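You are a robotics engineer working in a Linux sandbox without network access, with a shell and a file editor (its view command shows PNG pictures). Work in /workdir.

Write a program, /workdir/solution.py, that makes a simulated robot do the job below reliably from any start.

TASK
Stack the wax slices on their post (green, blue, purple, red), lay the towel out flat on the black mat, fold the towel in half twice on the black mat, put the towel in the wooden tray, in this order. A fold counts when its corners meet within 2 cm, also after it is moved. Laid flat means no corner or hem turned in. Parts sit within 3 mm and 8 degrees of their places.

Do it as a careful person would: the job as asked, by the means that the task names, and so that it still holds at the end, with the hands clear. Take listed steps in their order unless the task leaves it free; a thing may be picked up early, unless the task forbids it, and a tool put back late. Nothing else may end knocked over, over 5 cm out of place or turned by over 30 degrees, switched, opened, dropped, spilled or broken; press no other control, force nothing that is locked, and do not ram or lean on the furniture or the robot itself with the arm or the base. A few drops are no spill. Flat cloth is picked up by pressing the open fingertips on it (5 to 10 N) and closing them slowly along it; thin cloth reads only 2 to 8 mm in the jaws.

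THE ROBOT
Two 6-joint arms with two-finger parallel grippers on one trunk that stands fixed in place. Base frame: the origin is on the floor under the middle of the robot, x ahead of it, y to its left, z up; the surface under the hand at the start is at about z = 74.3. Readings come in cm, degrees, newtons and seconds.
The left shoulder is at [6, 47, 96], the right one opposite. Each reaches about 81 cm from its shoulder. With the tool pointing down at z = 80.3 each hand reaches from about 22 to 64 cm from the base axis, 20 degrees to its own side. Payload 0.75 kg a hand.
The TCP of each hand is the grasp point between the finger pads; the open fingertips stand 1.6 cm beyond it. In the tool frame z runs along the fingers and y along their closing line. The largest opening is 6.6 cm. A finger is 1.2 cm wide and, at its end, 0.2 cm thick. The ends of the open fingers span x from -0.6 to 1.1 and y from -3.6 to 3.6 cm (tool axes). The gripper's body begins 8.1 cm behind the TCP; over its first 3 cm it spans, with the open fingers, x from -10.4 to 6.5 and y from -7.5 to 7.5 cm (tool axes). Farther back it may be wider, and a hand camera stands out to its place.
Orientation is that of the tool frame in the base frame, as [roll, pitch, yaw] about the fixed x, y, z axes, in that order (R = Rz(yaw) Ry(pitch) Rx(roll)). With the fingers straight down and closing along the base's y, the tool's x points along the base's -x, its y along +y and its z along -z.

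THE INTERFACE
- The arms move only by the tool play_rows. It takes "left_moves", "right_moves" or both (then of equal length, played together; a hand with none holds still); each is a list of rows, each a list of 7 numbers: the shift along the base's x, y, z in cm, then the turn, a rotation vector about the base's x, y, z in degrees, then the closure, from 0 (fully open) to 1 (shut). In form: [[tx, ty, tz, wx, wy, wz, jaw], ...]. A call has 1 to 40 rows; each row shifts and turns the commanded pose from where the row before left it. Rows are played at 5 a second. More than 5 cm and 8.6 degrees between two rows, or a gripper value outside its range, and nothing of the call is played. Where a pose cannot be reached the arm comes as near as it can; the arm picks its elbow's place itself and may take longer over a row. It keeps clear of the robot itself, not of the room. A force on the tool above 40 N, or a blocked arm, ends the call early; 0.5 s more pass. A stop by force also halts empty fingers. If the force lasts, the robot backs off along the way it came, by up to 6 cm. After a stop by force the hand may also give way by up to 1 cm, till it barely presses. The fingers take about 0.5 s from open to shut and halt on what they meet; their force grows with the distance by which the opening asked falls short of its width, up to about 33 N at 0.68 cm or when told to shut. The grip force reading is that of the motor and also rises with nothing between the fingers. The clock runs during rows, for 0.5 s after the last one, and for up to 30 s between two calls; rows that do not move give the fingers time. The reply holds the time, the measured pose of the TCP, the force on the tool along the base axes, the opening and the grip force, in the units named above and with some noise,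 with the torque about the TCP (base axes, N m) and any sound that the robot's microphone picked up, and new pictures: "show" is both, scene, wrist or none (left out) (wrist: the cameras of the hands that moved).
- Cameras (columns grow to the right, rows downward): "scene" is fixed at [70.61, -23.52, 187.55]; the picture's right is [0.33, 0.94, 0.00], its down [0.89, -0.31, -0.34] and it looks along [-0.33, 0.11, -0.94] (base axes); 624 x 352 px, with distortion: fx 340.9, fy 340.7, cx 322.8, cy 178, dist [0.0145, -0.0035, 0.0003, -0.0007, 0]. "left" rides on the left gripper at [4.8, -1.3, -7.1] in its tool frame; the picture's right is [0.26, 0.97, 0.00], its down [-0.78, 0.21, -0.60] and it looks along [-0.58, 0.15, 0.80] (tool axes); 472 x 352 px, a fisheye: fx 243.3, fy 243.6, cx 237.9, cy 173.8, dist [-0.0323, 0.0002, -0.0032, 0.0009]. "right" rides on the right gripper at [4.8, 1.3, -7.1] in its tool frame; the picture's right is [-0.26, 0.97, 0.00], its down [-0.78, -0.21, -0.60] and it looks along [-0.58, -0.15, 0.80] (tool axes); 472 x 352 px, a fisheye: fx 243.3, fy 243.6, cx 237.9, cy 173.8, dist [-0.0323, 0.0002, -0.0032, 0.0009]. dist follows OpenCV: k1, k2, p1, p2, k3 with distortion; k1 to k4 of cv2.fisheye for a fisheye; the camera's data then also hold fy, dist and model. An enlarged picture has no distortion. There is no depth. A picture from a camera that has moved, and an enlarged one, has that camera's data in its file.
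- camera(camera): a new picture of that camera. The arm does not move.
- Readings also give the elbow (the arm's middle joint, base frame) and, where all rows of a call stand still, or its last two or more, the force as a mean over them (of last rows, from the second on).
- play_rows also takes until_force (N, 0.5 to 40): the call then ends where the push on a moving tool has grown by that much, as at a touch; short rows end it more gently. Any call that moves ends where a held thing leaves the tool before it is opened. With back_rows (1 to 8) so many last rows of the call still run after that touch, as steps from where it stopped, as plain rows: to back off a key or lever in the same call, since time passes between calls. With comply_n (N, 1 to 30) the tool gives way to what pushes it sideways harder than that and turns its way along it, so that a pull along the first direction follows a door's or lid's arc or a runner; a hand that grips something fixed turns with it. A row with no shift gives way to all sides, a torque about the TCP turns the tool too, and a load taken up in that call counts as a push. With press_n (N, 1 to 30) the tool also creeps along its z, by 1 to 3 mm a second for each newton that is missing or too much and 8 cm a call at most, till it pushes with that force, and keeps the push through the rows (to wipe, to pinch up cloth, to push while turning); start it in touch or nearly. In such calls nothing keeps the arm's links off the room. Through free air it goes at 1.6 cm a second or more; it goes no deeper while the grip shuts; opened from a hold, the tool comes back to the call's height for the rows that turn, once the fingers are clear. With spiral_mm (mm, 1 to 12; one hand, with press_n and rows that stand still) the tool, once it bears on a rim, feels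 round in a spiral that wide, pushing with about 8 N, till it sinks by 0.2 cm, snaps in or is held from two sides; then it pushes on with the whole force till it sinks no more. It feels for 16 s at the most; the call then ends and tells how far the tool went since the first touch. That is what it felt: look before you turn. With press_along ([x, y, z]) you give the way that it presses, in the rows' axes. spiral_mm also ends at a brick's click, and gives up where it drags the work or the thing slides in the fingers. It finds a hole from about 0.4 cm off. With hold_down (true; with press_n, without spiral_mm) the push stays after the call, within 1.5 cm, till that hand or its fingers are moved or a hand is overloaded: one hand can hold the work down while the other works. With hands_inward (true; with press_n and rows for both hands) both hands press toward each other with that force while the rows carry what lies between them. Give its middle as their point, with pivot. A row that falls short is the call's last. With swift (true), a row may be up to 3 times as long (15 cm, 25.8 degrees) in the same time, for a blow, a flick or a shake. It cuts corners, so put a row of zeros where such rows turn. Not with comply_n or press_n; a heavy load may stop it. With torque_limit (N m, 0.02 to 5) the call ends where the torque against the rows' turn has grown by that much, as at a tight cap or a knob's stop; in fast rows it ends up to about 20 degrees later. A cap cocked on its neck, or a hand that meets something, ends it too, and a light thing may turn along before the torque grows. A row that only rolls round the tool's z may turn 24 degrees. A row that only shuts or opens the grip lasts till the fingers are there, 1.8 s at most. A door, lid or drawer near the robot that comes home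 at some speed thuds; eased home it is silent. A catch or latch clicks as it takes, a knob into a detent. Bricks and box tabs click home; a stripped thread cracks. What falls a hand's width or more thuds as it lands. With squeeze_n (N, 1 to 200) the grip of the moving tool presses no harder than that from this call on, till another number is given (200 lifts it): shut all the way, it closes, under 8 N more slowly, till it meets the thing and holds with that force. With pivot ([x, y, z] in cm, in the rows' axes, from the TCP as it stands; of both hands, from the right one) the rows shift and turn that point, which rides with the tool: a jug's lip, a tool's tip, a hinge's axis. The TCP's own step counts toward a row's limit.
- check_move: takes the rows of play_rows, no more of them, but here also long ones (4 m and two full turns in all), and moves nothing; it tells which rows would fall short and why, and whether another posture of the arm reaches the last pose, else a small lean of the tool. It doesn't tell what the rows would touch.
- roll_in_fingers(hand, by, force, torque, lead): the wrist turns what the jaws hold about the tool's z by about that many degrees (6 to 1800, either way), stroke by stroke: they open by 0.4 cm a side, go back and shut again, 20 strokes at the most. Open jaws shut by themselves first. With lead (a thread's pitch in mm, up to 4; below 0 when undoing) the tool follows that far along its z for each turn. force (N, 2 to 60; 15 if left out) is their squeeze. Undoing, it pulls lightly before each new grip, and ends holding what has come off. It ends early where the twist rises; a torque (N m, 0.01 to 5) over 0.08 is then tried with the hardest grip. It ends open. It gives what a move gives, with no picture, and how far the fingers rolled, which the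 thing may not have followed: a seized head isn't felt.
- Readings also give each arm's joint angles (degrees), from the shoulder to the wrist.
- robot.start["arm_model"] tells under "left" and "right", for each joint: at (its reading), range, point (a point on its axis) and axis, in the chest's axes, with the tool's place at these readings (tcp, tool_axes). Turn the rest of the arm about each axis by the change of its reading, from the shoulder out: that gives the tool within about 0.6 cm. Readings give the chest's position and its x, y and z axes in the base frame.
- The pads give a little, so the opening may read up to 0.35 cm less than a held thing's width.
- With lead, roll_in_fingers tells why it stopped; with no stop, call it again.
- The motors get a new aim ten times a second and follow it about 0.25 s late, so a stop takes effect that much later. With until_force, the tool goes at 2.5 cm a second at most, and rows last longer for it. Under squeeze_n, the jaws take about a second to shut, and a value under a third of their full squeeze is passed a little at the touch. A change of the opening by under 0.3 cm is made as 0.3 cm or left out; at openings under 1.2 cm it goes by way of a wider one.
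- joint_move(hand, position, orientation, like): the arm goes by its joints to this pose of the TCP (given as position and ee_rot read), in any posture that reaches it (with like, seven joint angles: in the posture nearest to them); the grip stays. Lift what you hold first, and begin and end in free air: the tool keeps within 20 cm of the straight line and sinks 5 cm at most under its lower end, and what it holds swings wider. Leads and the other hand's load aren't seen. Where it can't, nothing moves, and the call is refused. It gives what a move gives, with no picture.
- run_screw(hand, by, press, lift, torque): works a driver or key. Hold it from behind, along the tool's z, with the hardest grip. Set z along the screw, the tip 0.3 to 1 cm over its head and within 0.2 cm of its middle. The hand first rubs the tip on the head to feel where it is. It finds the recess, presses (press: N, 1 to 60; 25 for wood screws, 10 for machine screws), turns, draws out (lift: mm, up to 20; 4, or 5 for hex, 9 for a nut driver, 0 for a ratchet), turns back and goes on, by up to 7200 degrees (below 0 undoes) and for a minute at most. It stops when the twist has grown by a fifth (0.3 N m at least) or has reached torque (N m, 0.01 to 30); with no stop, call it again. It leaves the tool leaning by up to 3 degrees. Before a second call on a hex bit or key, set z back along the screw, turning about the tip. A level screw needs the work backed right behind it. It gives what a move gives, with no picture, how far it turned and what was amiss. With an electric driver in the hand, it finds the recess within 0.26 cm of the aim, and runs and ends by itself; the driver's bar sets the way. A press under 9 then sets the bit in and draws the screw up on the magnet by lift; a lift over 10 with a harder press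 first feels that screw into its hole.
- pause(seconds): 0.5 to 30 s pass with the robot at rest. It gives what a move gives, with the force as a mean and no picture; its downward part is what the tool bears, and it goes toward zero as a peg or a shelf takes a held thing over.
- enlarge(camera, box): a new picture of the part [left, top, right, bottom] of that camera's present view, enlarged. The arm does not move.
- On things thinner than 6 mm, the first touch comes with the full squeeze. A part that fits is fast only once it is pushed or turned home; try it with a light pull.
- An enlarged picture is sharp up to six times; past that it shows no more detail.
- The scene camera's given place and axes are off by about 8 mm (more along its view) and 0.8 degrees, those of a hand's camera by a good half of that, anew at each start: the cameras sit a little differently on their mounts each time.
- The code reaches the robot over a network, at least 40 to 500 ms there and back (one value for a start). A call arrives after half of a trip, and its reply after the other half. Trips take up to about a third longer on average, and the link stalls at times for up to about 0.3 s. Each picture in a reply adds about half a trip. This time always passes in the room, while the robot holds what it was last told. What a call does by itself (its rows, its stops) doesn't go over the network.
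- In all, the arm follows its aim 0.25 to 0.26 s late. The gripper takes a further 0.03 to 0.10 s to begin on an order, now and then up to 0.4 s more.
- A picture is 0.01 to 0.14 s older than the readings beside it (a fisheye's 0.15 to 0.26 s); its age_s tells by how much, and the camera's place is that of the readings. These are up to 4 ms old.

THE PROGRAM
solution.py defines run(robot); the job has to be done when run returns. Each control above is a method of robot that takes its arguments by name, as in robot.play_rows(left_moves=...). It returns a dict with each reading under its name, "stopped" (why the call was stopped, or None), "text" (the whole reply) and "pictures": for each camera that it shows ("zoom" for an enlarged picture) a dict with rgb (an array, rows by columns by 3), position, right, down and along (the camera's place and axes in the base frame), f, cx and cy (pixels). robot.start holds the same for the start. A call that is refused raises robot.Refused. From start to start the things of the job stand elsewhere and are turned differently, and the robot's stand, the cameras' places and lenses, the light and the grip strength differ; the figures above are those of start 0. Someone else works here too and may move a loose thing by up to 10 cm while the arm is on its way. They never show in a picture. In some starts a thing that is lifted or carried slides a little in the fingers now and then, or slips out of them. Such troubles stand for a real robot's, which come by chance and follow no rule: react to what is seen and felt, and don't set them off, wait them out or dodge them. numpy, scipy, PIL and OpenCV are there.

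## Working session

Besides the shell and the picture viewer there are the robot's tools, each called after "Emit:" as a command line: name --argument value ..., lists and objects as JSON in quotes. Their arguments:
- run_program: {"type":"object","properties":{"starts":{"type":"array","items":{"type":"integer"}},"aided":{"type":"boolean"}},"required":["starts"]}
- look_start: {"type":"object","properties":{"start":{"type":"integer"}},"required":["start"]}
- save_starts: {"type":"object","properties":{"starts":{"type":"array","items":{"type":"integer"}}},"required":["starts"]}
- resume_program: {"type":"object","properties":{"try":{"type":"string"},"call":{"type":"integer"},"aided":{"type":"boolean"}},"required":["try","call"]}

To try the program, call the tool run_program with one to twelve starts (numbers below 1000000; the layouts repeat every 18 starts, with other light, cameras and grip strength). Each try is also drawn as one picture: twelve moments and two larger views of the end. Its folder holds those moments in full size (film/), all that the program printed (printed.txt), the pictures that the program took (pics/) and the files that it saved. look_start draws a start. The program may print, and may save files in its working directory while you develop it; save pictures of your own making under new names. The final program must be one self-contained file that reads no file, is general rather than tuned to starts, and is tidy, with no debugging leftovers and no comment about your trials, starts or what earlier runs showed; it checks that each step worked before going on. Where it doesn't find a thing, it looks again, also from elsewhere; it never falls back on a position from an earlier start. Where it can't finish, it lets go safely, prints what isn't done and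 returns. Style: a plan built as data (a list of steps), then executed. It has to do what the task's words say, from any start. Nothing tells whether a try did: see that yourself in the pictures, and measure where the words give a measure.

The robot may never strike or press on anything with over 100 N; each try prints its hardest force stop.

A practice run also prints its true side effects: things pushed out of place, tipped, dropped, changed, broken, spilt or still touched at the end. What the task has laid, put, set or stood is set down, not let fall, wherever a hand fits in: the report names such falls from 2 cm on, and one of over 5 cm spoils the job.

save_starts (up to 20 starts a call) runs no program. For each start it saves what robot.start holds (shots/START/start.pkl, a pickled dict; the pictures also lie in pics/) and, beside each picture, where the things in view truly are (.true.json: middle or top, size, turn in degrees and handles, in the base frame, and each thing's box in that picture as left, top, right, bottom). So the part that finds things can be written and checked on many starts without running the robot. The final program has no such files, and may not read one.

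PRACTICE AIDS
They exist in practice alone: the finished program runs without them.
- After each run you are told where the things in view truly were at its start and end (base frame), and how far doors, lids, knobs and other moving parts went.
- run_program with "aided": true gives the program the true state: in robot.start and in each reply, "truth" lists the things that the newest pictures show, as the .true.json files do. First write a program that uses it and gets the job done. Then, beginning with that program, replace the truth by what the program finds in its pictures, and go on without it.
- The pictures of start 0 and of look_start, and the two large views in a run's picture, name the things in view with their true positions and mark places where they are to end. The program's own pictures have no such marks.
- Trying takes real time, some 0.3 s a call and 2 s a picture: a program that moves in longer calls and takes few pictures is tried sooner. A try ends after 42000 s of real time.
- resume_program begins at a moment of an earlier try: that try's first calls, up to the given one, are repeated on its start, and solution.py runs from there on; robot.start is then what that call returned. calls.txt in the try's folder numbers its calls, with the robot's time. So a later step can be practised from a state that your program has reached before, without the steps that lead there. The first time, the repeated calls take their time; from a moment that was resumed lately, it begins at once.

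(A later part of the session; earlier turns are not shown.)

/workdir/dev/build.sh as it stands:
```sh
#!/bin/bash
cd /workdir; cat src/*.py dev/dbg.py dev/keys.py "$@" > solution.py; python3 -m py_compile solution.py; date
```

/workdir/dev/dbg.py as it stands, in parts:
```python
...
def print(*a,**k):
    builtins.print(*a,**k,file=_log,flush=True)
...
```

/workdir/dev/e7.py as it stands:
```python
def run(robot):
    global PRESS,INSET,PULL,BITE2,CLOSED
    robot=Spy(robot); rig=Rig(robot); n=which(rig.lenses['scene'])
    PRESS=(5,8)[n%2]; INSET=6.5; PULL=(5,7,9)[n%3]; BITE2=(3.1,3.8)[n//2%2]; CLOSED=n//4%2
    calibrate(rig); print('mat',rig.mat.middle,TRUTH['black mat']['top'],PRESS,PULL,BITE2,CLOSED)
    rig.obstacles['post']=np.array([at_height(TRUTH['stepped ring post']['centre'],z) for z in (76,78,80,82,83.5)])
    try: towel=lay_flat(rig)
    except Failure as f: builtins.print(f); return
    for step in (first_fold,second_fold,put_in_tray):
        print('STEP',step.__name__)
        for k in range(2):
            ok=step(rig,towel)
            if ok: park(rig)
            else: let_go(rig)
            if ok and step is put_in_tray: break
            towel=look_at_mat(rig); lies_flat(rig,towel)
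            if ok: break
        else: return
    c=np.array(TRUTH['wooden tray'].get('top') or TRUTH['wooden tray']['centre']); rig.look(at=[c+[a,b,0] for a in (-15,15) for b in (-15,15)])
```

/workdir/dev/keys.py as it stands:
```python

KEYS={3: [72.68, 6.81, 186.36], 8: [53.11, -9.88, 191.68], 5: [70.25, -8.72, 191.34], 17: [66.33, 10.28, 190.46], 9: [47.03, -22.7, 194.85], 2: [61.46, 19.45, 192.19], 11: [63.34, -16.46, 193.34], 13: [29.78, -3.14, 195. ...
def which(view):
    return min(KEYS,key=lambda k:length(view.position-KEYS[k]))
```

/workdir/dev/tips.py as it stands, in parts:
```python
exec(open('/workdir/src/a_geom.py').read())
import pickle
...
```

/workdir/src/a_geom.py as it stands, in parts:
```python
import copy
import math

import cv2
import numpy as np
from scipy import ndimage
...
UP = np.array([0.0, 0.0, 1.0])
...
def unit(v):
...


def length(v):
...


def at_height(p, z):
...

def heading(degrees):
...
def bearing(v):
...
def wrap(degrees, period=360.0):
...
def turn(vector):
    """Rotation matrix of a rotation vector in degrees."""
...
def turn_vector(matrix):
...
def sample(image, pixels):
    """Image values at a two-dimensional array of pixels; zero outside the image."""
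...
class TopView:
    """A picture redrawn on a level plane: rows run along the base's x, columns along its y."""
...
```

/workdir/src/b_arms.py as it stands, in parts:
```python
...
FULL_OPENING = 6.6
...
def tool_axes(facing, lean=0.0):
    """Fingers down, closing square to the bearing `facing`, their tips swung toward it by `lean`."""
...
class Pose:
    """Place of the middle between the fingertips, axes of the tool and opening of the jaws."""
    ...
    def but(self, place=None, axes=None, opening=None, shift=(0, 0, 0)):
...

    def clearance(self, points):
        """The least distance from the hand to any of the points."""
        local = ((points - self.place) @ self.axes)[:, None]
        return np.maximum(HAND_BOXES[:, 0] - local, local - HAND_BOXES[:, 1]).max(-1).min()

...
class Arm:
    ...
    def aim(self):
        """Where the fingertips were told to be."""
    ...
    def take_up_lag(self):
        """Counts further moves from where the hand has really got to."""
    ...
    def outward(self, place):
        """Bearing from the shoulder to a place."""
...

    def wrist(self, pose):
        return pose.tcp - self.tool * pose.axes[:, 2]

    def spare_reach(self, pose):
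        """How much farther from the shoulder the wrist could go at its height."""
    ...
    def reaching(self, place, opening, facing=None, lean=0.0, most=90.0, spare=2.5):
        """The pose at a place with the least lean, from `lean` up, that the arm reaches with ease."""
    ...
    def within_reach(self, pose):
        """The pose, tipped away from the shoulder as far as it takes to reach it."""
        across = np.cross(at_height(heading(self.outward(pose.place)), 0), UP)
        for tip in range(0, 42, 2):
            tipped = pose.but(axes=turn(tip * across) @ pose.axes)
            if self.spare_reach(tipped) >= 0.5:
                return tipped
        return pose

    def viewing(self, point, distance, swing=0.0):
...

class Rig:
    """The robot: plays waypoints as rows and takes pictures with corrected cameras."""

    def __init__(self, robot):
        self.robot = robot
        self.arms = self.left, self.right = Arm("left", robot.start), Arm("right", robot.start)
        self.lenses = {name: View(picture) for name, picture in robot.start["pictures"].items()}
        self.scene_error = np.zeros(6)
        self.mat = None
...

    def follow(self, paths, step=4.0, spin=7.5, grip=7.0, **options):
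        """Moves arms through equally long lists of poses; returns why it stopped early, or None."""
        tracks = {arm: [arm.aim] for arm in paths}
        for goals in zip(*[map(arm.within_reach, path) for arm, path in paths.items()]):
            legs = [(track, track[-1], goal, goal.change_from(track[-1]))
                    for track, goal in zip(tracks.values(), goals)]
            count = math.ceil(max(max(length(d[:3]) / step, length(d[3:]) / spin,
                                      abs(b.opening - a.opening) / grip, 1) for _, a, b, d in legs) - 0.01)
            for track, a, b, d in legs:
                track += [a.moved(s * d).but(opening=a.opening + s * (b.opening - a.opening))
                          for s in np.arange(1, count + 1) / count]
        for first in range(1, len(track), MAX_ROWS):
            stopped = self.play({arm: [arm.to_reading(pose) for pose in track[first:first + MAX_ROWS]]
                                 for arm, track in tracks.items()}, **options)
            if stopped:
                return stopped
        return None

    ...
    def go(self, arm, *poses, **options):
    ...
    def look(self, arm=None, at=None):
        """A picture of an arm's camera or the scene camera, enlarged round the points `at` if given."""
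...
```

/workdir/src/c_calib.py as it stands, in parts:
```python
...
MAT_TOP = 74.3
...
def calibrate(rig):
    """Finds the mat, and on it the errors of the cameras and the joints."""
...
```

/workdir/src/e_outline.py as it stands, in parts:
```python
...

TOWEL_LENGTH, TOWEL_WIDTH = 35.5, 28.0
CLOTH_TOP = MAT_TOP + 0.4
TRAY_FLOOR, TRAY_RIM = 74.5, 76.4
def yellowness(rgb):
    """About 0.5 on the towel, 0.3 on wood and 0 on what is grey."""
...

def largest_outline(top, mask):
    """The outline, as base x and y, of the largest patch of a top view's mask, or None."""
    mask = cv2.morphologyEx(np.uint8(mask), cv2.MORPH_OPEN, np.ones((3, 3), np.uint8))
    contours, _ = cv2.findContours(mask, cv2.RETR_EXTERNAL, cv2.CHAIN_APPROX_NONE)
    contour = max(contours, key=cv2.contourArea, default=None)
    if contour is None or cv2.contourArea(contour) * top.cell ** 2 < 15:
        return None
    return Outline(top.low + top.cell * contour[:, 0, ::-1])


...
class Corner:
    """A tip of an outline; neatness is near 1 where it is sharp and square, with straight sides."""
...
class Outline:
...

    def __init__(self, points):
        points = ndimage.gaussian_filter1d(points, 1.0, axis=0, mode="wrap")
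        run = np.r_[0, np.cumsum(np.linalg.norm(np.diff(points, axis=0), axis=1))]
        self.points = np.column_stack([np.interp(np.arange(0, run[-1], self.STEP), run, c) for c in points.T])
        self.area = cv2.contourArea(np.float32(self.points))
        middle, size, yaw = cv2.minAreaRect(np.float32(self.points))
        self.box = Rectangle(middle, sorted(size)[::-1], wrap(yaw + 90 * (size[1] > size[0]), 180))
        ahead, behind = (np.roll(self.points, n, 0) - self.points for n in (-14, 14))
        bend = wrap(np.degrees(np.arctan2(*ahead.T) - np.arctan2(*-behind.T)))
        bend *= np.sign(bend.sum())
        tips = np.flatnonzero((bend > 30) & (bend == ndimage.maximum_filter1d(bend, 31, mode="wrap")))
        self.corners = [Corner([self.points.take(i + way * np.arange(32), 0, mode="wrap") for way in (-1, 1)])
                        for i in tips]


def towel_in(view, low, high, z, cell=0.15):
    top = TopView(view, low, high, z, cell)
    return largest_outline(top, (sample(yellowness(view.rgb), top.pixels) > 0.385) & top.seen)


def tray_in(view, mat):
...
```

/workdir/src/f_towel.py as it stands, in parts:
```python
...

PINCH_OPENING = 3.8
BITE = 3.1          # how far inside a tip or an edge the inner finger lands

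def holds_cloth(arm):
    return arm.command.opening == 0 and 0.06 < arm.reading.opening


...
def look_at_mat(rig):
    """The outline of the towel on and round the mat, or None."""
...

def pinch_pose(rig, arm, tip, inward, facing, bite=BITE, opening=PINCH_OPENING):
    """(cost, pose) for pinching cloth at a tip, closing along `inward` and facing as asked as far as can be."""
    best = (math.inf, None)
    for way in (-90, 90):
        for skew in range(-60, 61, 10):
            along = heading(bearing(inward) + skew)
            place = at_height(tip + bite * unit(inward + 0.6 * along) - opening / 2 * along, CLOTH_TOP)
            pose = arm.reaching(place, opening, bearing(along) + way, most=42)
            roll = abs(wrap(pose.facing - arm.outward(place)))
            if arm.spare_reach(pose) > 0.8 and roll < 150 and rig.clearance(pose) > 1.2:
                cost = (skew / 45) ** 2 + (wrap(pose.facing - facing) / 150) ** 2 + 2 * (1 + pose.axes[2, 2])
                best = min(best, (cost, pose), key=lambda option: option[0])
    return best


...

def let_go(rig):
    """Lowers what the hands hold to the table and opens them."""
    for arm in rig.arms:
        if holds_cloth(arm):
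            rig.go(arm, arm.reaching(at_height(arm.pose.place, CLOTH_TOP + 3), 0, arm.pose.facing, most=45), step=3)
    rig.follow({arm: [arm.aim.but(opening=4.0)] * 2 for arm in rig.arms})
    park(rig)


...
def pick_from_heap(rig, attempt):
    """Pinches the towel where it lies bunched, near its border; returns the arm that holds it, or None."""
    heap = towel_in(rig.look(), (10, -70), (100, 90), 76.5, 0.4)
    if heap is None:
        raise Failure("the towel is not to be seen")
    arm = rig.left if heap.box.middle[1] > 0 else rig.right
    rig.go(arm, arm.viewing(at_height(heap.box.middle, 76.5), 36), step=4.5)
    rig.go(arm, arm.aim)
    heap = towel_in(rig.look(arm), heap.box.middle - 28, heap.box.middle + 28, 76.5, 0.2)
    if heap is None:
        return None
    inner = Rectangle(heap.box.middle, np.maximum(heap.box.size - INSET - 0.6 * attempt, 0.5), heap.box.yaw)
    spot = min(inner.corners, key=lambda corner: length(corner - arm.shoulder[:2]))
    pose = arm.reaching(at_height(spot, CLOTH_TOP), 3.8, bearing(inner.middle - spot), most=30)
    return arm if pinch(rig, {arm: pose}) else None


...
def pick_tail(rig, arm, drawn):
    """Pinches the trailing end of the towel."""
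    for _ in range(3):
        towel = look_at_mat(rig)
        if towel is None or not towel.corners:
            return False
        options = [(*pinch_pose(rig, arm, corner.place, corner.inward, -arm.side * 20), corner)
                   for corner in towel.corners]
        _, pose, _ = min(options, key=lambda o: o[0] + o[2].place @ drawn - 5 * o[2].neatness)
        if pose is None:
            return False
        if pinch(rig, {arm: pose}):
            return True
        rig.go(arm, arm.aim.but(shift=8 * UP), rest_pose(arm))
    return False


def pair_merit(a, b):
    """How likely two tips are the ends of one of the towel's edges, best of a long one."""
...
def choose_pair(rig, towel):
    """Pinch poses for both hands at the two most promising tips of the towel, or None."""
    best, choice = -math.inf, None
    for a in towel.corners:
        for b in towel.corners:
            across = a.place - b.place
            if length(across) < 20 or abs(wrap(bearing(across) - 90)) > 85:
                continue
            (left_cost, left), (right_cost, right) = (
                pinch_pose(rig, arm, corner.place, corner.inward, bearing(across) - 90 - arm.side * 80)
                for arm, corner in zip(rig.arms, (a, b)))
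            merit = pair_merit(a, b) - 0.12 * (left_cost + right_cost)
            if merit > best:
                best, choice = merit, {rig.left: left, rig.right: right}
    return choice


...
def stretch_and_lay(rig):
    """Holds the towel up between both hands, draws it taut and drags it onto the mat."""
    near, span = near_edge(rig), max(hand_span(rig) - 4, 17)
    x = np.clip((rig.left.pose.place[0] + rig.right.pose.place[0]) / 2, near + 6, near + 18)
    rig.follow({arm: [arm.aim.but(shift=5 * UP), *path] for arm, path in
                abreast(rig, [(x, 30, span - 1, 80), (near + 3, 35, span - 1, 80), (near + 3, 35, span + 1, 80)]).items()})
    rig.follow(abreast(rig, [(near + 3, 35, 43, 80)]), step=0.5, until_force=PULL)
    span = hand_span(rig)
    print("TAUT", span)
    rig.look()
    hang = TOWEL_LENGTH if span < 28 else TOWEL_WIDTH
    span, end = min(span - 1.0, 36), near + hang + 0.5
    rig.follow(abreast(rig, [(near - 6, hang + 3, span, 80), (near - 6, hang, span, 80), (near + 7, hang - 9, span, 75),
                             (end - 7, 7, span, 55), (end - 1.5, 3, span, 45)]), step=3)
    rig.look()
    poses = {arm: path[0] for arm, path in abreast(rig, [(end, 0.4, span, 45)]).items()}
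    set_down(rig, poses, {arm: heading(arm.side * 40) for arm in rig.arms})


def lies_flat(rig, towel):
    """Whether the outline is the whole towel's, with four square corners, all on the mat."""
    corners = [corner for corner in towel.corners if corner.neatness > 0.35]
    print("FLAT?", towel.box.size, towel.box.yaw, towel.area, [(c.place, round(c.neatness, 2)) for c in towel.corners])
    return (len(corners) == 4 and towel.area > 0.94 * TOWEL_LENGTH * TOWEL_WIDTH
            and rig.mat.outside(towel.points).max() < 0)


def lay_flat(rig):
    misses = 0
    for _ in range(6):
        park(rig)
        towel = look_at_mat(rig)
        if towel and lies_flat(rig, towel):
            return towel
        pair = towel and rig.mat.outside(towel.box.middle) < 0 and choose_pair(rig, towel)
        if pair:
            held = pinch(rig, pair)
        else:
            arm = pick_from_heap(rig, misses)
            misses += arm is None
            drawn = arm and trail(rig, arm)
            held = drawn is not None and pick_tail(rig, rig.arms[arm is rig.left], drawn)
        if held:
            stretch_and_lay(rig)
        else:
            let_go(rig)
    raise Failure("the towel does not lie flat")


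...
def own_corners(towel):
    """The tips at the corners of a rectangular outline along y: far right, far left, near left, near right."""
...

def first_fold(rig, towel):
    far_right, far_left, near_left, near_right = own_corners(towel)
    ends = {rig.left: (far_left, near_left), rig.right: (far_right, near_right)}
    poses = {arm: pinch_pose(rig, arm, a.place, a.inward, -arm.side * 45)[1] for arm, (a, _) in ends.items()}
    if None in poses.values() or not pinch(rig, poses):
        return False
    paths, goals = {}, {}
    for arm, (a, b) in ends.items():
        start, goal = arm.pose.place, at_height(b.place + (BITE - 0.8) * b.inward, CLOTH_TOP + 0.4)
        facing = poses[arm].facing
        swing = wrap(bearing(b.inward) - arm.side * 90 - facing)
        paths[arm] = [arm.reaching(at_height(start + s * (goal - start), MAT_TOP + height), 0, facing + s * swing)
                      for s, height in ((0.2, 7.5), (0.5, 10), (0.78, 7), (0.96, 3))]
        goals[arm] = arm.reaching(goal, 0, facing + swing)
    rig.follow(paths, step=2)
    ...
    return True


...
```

View /workdir/dev/m.png

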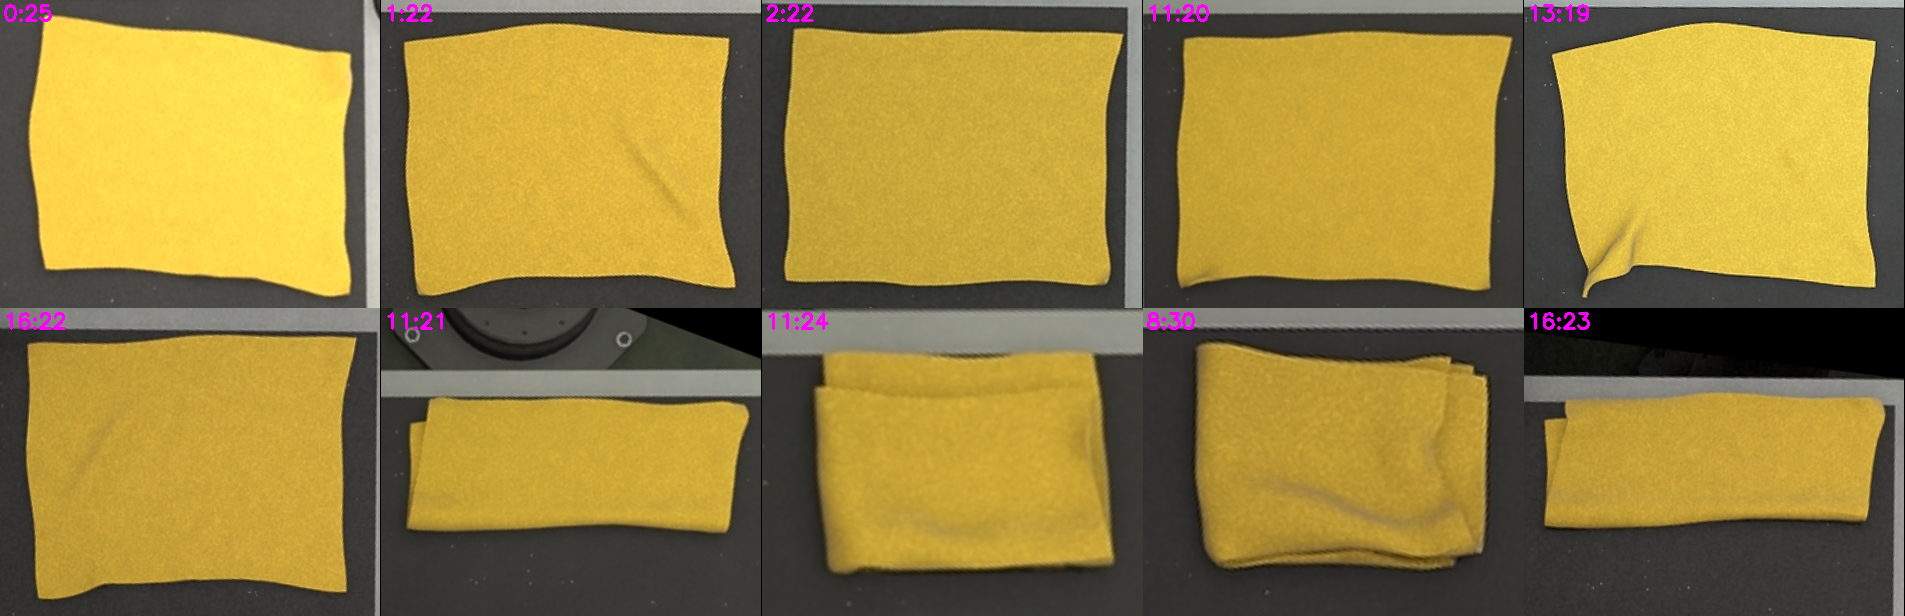

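```bash
cd /workdir && python3 - <<'EOF'
s=open('src/b_arms.py').read()
a=s.index("        tracks = {arm: [arm.aim]"); b=s.index("        for first in range(1, len(track)")
s=s[:a]+'''        tracks = {arm: [arm.aim] for arm in paths}
        for goals in zip(*paths.values()):
            legs = [Leg(arm, tracks[arm][-1], arm.within_reach(goal)) for arm, goal in zip(paths, goals)]
            count = max(leg.rows(step, spin) for leg in legs)
            for track, leg in zip(tracks.values(), legs):
                track += [leg.at(row / count) for row in range(1, count + 1)]
'''+s[b:]
s=s.replace("spin=7.5, grip=7.0,","spin=7.5,")
s=s.replace('''class Rig:''','''class Leg:
    """A straight move between two poses that turns the wrist the way its range allows."""

    def __init__(self, arm, start, end):
        self.start, self.end = start, end
        self.spin = UP * (arm.roll(end) - arm.roll(start) + arm.outward(end.place) - arm.outward(start.place))
        self.tip = turn_vector(turn(-self.spin) @ end.axes @ start.axes.T)

    def rows(self, step, spin):
        return max(math.ceil(max(length(self.end.place - self.start.place) / step,
                                 length(self.spin + self.tip) / spin) - 0.01), 1)

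    def at(self, part):
        return self.end.but(shift=(part - 1) * (self.end.place - self.start.place),
                            axes=turn(part * self.spin) @ turn(part * self.tip) @ self.start.axes)


class Rig:''')
s=s.replace('''    def wrist(self, pose):''','''    def roll(self, pose):
        """About what the last joint reads in a pose."""
        return wrap(pose.facing - self.outward(pose.place))

    def wrist(self, pose):''')
s=s.replace('''        across = np.cross(at_height(heading(self.outward(pose.place)), 0), UP)
        for tip in range(0, 42, 2):
            tipped = pose.but(axes=turn(tip * across) @ pose.axes)
            if self.spare_reach(tipped) >= 0.5:
                return tipped
        return pose
''','''        tipped = (pose.tipped(heading(self.outward(pose.place)), angle) for angle in range(0, 42, 2))
        return next((other for other in tipped if self.spare_reach(other) >= 0.5), pose)
''')
s=s.replace('''    def clearance(self, points):''','''    def tipped(self, toward, angle):
        """The pose with the fingers swung toward a level direction."""
        return self.but(axes=turn(angle * np.cross(at_height(toward, 0), UP)) @ self.axes)

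    def backed(self, distance):
        return self.but(shift=-distance * self.axes[:, 2])

    def clearance(self, points):''')
open('src/b_arms.py','w').write(s)

s=open('src/e_outline.py').read()
s=s.replace("35.5, 28.0","36.0, 28.0")
s=s.replace("def largest_outline(top, mask):","def largest_outline(top, mask, side=4.8):").replace("contour[:, 0, ::-1])","contour[:, 0, ::-1], side)")
s=s.replace("    def __init__(self, points):\n        points = nd","    def __init__(self, points, side):\n        points = nd")
s=s.replace('''        self.corners = [Corner([self.points.take(i + way * np.arange(32), 0, mode="wrap") for way in (-1, 1)])
                        for i in tips]
''','''        steps = np.arange(round(side / self.STEP))
        self.corners = [Corner([self.points.take(i + way * steps, 0, mode="wrap") for way in (-1, 1)]) for i in tips]

    def corner_like(self, tip, inward, within):
        """The place of the nearest corner to `tip` that points the same way, or None."""
        places = [c.place for c in self.corners if length(c.place - tip) < within and c.inward @ inward > 0.75]
        return min(places, key=lambda place: length(place - tip), default=None)

    def edge_like(self, spot, inward, within):
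        """Where a line through `spot` enters the outline, or None if that is not near the spot."""
        along, across = ((self.points - spot) @ [[inward[0], -inward[1]], [inward[1], inward[0]]]).T
        depths = along[(np.abs(across) < 0.6) & (np.abs(along) < within)]
        return spot + np.percentile(depths, 25) * inward if depths.size else None
''')
s=s.replace('''def towel_in(view, low, high, z, cell=0.15):
    top = TopView(view, low, high, z, cell)
    return largest_outline(top, (sample(yellowness(view.rgb), top.pixels) > 0.385) & top.seen)
''','''def towel_in(view, low, high, z, cell=0.15, side=4.8):
    top = TopView(view, low, high, z, cell)
    return largest_outline(top, (sample(yellowness(view.rgb), top.pixels) > 0.385) & (top.rgb[..., 0] > 70), side)
''')
open('src/e_outline.py','w').write(s)

s=open('src/f_towel.py').read()
a=s.index("PINCH_OPENING"); b=s.index("def holds_cloth")
s=s[:a]+'''TOUCH = 0.3         # how much higher than the surface the fingertips read when they stand on it

# how far inside the border the inner finger lands, opening, tilt toward the cloth, thickness under the lower finger
Style = namedtuple("Style", "bite opening tilt thickness")
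ONE_LAYER = Style(3.1, 3.8, 0.0, 0.25)
TWO_LAYERS = Style(3.8, 5.0, 18.0, 0.0)
FOUR_LAYERS = Style(4.0, 6.2, 30.0, 0.0)


'''+s[b:]
a=s.index("def pinch_pose"); b=s.index("def let_go")
s=s[:a]+'''class Pinch:
    """How an arm best pinches the cloth at a spot of its border; pose is None where it cannot."""

    def __init__(self, rig, arm, spot, inward, facing, style=ONE_LAYER):
        self.arm, self.spot, self.inward, self.style = arm, spot, inward, style
        self.cost, self.pose, self.along = math.inf, None, inward
        half = style.opening / 2 * heading(style.tilt)
        for way, skew in itertools.product((-90, 90), range(-60, 61, 10) if style is ONE_LAYER else (-10, 0, 10)):
            along = heading(bearing(inward) + skew)
            place = at_height(spot + style.bite * unit(inward + 0.6 * along) - half[0] * along,
                              MAT_TOP + TOUCH + style.thickness + half[1])
            pose = arm.reaching(place, style.opening, bearing(along) + way, most=42).tipped(along, style.tilt)
            cost = (skew / 45) ** 2 + (wrap(pose.facing - facing) / 150) ** 2 + 2 * (1 + pose.axes[2, 2])
            if (cost < self.cost and arm.spare_reach(pose) > 0.8 and abs(arm.roll(pose)) < 150
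                    and min(rig.clearance(pose.backed(d)) for d in (0, 4, 8)) > 1.5):
                self.cost, self.pose, self.along = cost, pose, along

    def correct(self, view):
        """Moves the pinch to where the hand's camera sees the spot; tells whether it is still there."""
        towel = towel_in(view, self.spot - 8, self.spot + 8, CLOTH_TOP, 0.08, 2.7)
        spot = towel and (towel.corner_like if self.style is ONE_LAYER else towel.edge_like)(self.spot, self.inward, 2.5)
        print("CORRECT", self.arm.name, self.spot, spot)
        if spot is not None:
            self.spot, self.pose = spot, self.pose.but(shift=at_height(spot - self.spot, 0))
        return spot is not None or bool(towel and towel.edge_like(self.spot, self.inward, 2.0) is not None)


def hover(rig, poses, height=8.0):
    """Brings the hands to rest over their poses, coming from above."""
    rig.follow({arm: [pose.backed(height).but(shift=lift * UP) for lift in (5, 0, 0)]
                for arm, pose in poses.items()}, step=4.5)
    for arm in poses:
        arm.take_up_lag()


def touch_down(rig, poses):
    """Sets the open fingertips down with a light push."""
    rig.follow({arm: [pose.but(shift=1.8 * UP)] * 2 for arm, pose in poses.items()}, step=2.5)
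    for arm in poses:
        arm.take_up_lag()
    rig.follow({arm: [pose.but(shift=-0.6 * UP)] for arm, pose in poses.items()}, step=1.2)


def shut_and_lift(rig, slides, press=5):
    """Shuts the fingers on the cloth while each hand slides as given; tells whether all hold it when lifted."""
    paths = {arm: [arm.aim] * 2 + [arm.aim.but(opening=0, shift=part * slide) for part in (0.3, 0.6, 0.85, 1, 1)]
             for arm, slide in slides.items()}
    rig.follow(paths, press_n=press, press_along=[0, 0, -1], squeeze_n=30)
    rig.follow({arm: [arm.aim.but(shift=4.5 * UP)] for arm in slides}, step=1.5)
    for arm in slides:
        arm.take_up_lag()
    return all(holds_cloth(arm) for arm in slides)


def pick(rig, *pinches):
    """Makes the pinches, and notes in each where it holds the cloth; tells whether all hold."""
    hover(rig, {pinch.arm: pinch.pose for pinch in pinches})
    if not all(pinch.correct(rig.look(pinch.arm)) for pinch in pinches):
        return False
    touch_down(rig, {pinch.arm: pinch.pose for pinch in pinches})
    slides = {}
    for pinch in pinches:
        half = pinch.style.opening / 2 * heading(pinch.style.tilt)
        pinch.hold = pinch.arm.pose.place[:2] + half[0] * pinch.along
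        print("HOLD", pinch.hold - pinch.spot)
        slides[pinch.arm] = at_height((1.0 if pinch.style.tilt else 0.6) * half[0] * pinch.along, -half[1])
    return shut_and_lift(rig, slides, PRESS2 if pinch.style.tilt else 5)


def set_down(rig, poses, outward):
    """Lowers held cloth onto the poses and lets go."""
    for arm in poses:
        arm.take_up_lag()
    rig.follow({arm: [pose, pose] for arm, pose in poses.items()}, step=1.3)
    rig.follow({arm: [pose.but(opening=FULL_OPENING, shift=0.5 * UP), pose.but(opening=FULL_OPENING, shift=0.8 * UP)] for arm, pose in poses.items()})
    for arm in poses:
        rig.look(arm)
    rig.follow({arm: [arm.aim.but(shift=at_height(STROKE * outward[arm], z)) for z in (0, 8)] for arm in poses}, step=2)


'''+s[b:]
s=s.replace("arm.aim.but(opening=4.0)] * 2","arm.aim.but(opening=FULL_OPENING)] * 2")
s=s.replace('''    return arm if pinch(rig, {arm: pose}) else None''','''    hover(rig, {arm: pose})
    touch_down(rig, {arm: pose})
    return arm if shut_and_lift(rig, {arm: np.zeros(3)}, press=6) else None''').replace("INSET","6.5")
a=s.index("        options = [(*pinch_pose"); b=s.index("        rig.go(arm, arm.aim.but(shift=8 * UP)")
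s=s[:a]+'''        pinches = {corner: Pinch(rig, arm, corner.place, corner.inward, -arm.side * 20) for corner in towel.corners}
        pinch = pinches[min(pinches, key=lambda c: pinches[c].cost + c.place @ drawn - 5 * c.neatness)]
        if pinch.pose is None:
            return False
        if pick(rig, pinch):
            return True
'''+s[b:]
a=s.index("            (left_cost, left)"); b=s.index("    return choice")
s=s[:a]+'''            pinches = [Pinch(rig, arm, corner.place, corner.inward, bearing(across) - 90 - arm.side * 80)
                       for arm, corner in zip(rig.arms, (a, b))]
            merit = pair_merit(a, b) - 0.12 * sum(pinch.cost for pinch in pinches)
            if merit > best:
                best, choice = merit, pinches
'''+s[b:]
s=s.replace("if length(across) < 20 or abs(wrap(bearing(across) - 90)) > 85:","if length(across) < 20 or abs(wrap(bearing(across) - 90)) > 85 or pair_merit(a, b) < best:")
s=s.replace("until_force=PULL","until_force=6").replace("    rig.look()\n","")
s=s.replace("span < 28 else","span < 29.5 else").replace("min(span - 1.0, 36), near + hang + 0.5","min(span - 1.2, 37), near + hang + 2.0")
s=s.replace("[(end, 0.4, span, 45)]","[(end, 1.3, span, 45)]")
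s=s.replace("corner.neatness > 0.35","corner.neatness > 0.2").replace("0.94 * TOWEL","0.945 * TOWEL").replace("range(6):\n        park","range(7):\n        park").replace("held = pinch(rig, pair)","held = pick(rig, *pair)")
a=s.index("def first_fold")
s=s[:a]+'''def mirrored(offset, inward, onto):
    """What becomes of an offset from a corner when the corner is turned over onto another."""
    return length(offset) * heading(bearing(onto) + bearing(inward) - bearing(offset))


def first_fold(rig, towel):
    far_right, far_left, near_left, near_right = own_corners(towel)
    targets = {Pinch(rig, arm, a.place, a.inward, -arm.side * 45): b
               for arm, a, b in ((rig.left, far_left, near_left), (rig.right, far_right, near_right))}
    if not all(pinch.pose for pinch in targets) or not pick(rig, *targets):
        return False
    paths, goals = {}, {}
    for pinch, target in targets.items():
        arm = pinch.arm
        start, facing = arm.pose.place, pinch.pose.facing
        goal = at_height(target.place + 0.9 * mirrored(pinch.hold - pinch.spot, pinch.inward, target.inward), MAT_TOP + 1.6)
        swing = wrap(bearing(target.inward) - arm.side * 90 - facing)
        paths[arm] = [arm.reaching(at_height(start + s * (goal - start), MAT_TOP + height), 0, facing + min(1.15 * s, 1) * swing)
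                      for s, height in ((0.2, 8), (0.5, 11), (0.75, 8), (0.88, 4.5), (0.88, 4.5))]
        goals[arm] = arm.reaching(goal, 0, facing + swing)
    rig.follow(paths, step=2)
    for pinch, target in targets.items():
        below = towel_in(rig.look(pinch.arm), target.place - 8, target.place + 8, CLOTH_TOP, 0.08, 2.2)
        seen = below and below.corner_like(target.place, target.inward, 2.0)
        print("TARGET", target.place, seen)
        if seen is not None:
            goals[pinch.arm] = goals[pinch.arm].but(shift=at_height(seen - target.place, 0))
    set_down(rig, goals, {pinch.arm: -target.inward for pinch, target in targets.items()})
    return True


def second_fold(rig, towel):
    arm = rig.right
    far_right, far_left, near_left, near_right = (corner.place for corner in own_corners(towel))
    start, goal = (far_right + near_right) / 2, (far_left + near_left) / 2
    way = unit(goal - start)
    pinch = Pinch(rig, arm, start, way, 0, TWO_LAYERS)
    if pinch.pose is None or not pick(rig, pinch):
        return False
    rig.look(arm)
    pose = Pose(pinch.pose.place, tool_axes(pinch.pose.facing), 0)
    drag = next(d for d in range(30) if arm.spare_reach(pose.but(place=at_height(goal - (3 + d) * way, CLOTH_TOP))) > -3)
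    print("DRAG", drag)
    if drag:
        rig.go(arm, arm.aim.but(place=at_height(start - (drag - 4.5) * way, MAT_TOP + 4.5)), step=2)
        goal = goal - drag * way
        towel = look_at_mat(rig)
        goal = np.mean([min((c.place for c in towel.corners), key=lambda p: length(p - corner + drag * way))
                        for corner in (far_left, near_left)], 0)
    rig.go(arm, *[pose.but(place=at_height(goal - back * way, MAT_TOP + height))
                  for back, height in ((27, 10), (18, 13), (11, 9.5), (7, 5.5), (7, 5.5))], step=2)
    below = towel_in(rig.look(arm), goal - 10, goal + 10, CLOTH_TOP, 0.08, 2.2)
    seen = below and below.edge_like(goal, -way, 2.5)
    print("TARGET", goal, seen)
    goal = (goal if seen is None else seen) + 0.8 * mirrored(pinch.hold - pinch.spot, way, -way)
    set_down(rig, {arm: pose.but(place=at_height(goal, MAT_TOP + 2.3))}, {arm: way})
    return True


def put_in_tray(rig, towel):
    arm = rig.right
    tray = tray_in(rig.look(), rig.mat).box
    far_right, far_left, near_left, near_right = (corner.place for corner in own_corners(towel))
    closed, loose = (far_right + near_right) / 2, (far_left + near_left) / 2
    pinch = Pinch(rig, arm, closed, unit(loose - closed), 0, FOUR_LAYERS)
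    if pinch.pose is None or not pick(rig, pinch):
        return False
    rig.look(arm)
    way = heading(tray.yaw + 180)
    rig.go(arm, arm.aim.but(place=at_height(0.65 * closed + 0.35 * loose, MAT_TOP + 11)),
           arm.reaching(at_height(0.3 * closed + 0.7 * loose, MAT_TOP + 22), 0, 0), step=2.5)
    rig.look(arm)
    rig.go(arm, *[arm.reaching(at_height(tray.middle + s * way, TRAY_FLOOR + height), 0, tray.yaw - 90).tipped(-way, tilt)
                  for s, height, tilt in ((START, 22, 0), (START, 17, 0), (START / 2 + 1.5, 10.5, 10), (2, 6, 25), (4.5, 4, 30))], step=2.2)
    rig.look(arm)
    set_down(rig, {arm: arm.aim.but(place=at_height(tray.middle + 6 * way, TRAY_FLOOR + 2.2))}, {arm: 0 * way})
    return True
'''
open('src/f_towel.py','w').write(s)
s=open('src/a_geom.py').read().replace("import copy\nimport math\n","import copy\nimport itertools\nimport math\nfrom collections import namedtuple\n"); open('src/a_geom.py','w').write(s)
s=open('dev/e7.py').read()
s=s.replace("global PRESS,INSET,PULL,BITE2,CLOSED","global PRESS2,STROKE,START,TWO_LAYERS,FOUR_LAYERS")
a=s.index("    PRESS=");b=s.index("    rig.obst")
s=s[:a]+'''    k=[0,1,2,3,4,6,7,8,9,11,13,16].index(n); PRESS2=(3,6)[k//6]; STROKE=(0,3)[k%2]; START=(-10.5,-16)[k//2%2]
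    TWO_LAYERS=TWO_LAYERS._replace(tilt=(10,18,28)[k%3]); FOUR_LAYERS=FOUR_LAYERS._replace(tilt=(20,35)[k//3%2])
    calibrate(rig); print('mat',PRESS2,STROKE,START,TWO_LAYERS.tilt,FOUR_LAYERS.tilt)
'''+s[b:]
open('dev/e7.py','w').write(s)
EOF
dev/build.sh dev/e7.py; time python3 dev/mock.py 0 11 16 2 13 2>&1 | tail -40; grep "DRAG\|TAUT\|CORR\|TARG\|HOLD" /tmp/mock/log.txt | tail -22
```

```text
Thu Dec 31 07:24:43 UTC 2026
/workdir/solution.py:370: UserWarning: Gimbal lock detected. Setting third angle to zero since it is not possible to uniquely determine all angles.
  reply = self.robot.play_rows(**rows, **options)
0 done 7 168.6
11 done 7 172.8
16 done 7 166.4
2 done 7 170.6
13 done 7 173.0
CORRECT right [ 40.55 -11.5 ] [ 40.55 -11.5 ]
HOLD [-0.02  4.  ]
CORRECT right [ 36.45 -12.05] [ 36.53 -12.03]
HOLD [1.63 2.64]
TAUT 32.906981964201876
CORRECT left [33.4   5.02] [33.47  4.98]
CORRECT right [ 54.42 -19.62] [ 54.36 -19.76]
HOLD [ 3.08 -0.39]
HOLD [-0.67  3.03]
TAUT 32.79596680308115
CORRECT left [56.55 17.8 ] [56.51 17.75]
CORRECT right [ 56.55 -17.75] [ 56.51 -17.76]
HOLD [-2.19 -2.19]
HOLD [-2.19  2.19]
TARGET [28.5 17.8] [28.44 17.74]
TARGET [ 28.5  -17.75] [ 28.48 -17.74]
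CORRECT right [ 35.47 -17.75] [ 35.47 -17.75]
HOLD [0.01 3.8 ]
DRAG 7
TARGET [35.47  9.85] [35.47  9.21]
CORRECT right [35.55 -9.05] [35.55 -8.97]
HOLD [-0.02  4.  ]
real	0m5.598s
user	0m5.360s
sys	0m0.484s
```

```bash
cd /workdir; ls; ls src dev runs; wc -l src/*.py; cat dev/e7.py; cat dev/build.sh
```

```text
__pycache__
dev
pics
runs
shots
solution.py
src
start0
dev:
build.sh
camerr.py
col.py
dbg.py
e1.py
e2.py
e3.py
e4.py
e5.py
e6.py
e7.py
f1.py
fitmodel.py
fric.py
keys.py
lib.py
m.png
m0.png
m1.png
mkkeys.py
mkresume.py
mock.py
mont.py
pnp.pkl
pnp.py
resume.py
show.py
sum.py
t_mat.py
t_out.py
tips.py

runs:
002_start0
003_start0
004_start0
004_start3
004_start8
005_start0
005_start1
005_start10
005_start11
005_start2
005_start3
005_start4
005_start5
005_start6
005_start7
005_start8
005_start9
006_start0
006_start12
006_start13
006_start8
007_start0
007_start1
007_start11
007_start16
007_start2
007_start3
007_start4
007_start5
007_start6
007_start7
007_start8
007_start9
008_start16
009_start0
009_start1
009_start11
009_start13
009_start16
009_start2
009_start3
009_start4
009_start5
009_start6
009_start7
009_start8

src:
a_geom.py
b_arms.py
c_calib.py
e_outline.py
f_towel.py
  145 src/a_geom.py
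  249 src/b_arms.py
  147 src/c_calib.py
   93 src/e_outline.py
  344 src/f_towel.py
  978 total
def run(robot):
    global PRESS2,STROKE,START,TWO_LAYERS,FOUR_LAYERS
    robot=Spy(robot); rig=Rig(robot); n=which(rig.lenses['scene'])
    k=[0,1,2,3,4,6,7,8,9,11,13,16].index(n); PRESS2=(3,6)[k//6]; STROKE=(0,3)[k%2]; START=(-10.5,-16)[k//2%2]
    TWO_LAYERS=TWO_LAYERS._replace(tilt=(10,18,28)[k%3]); FOUR_LAYERS=FOUR_LAYERS._replace(tilt=(20,35)[k//3%2])
    calibrate(rig); print('mat',PRESS2,STROKE,START,TWO_LAYERS.tilt,FOUR_LAYERS.tilt)
    rig.obstacles['post']=np.array([at_height(TRUTH['stepped ring post']['centre'],z) for z in (76,78,80,82,83.5)])
    try: towel=lay_flat(rig)
    except Failure as f: builtins.print(f); return
    for step in (first_fold,second_fold,put_in_tray):
        print('STEP',step.__name__)
        for k in range(2):
            ok=step(rig,towel)
            if ok: park(rig)
            else: let_go(rig)
            if ok and step is put_in_tray: break
            towel=look_at_mat(rig); lies_flat(rig,towel)
            if ok: break
        else: return
    c=np.array(TRUTH['wooden tray'].get('top') or TRUTH['wooden tray']['centre']); rig.look(at=[c+[a,b,0] for a in (-15,15) for b in (-15,15)])
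#!/bin/bash
cd /workdir; cat src/*.py dev/dbg.py dev/keys.py "$@" > solution.py; python3 -m py_compile solution.py; date
```

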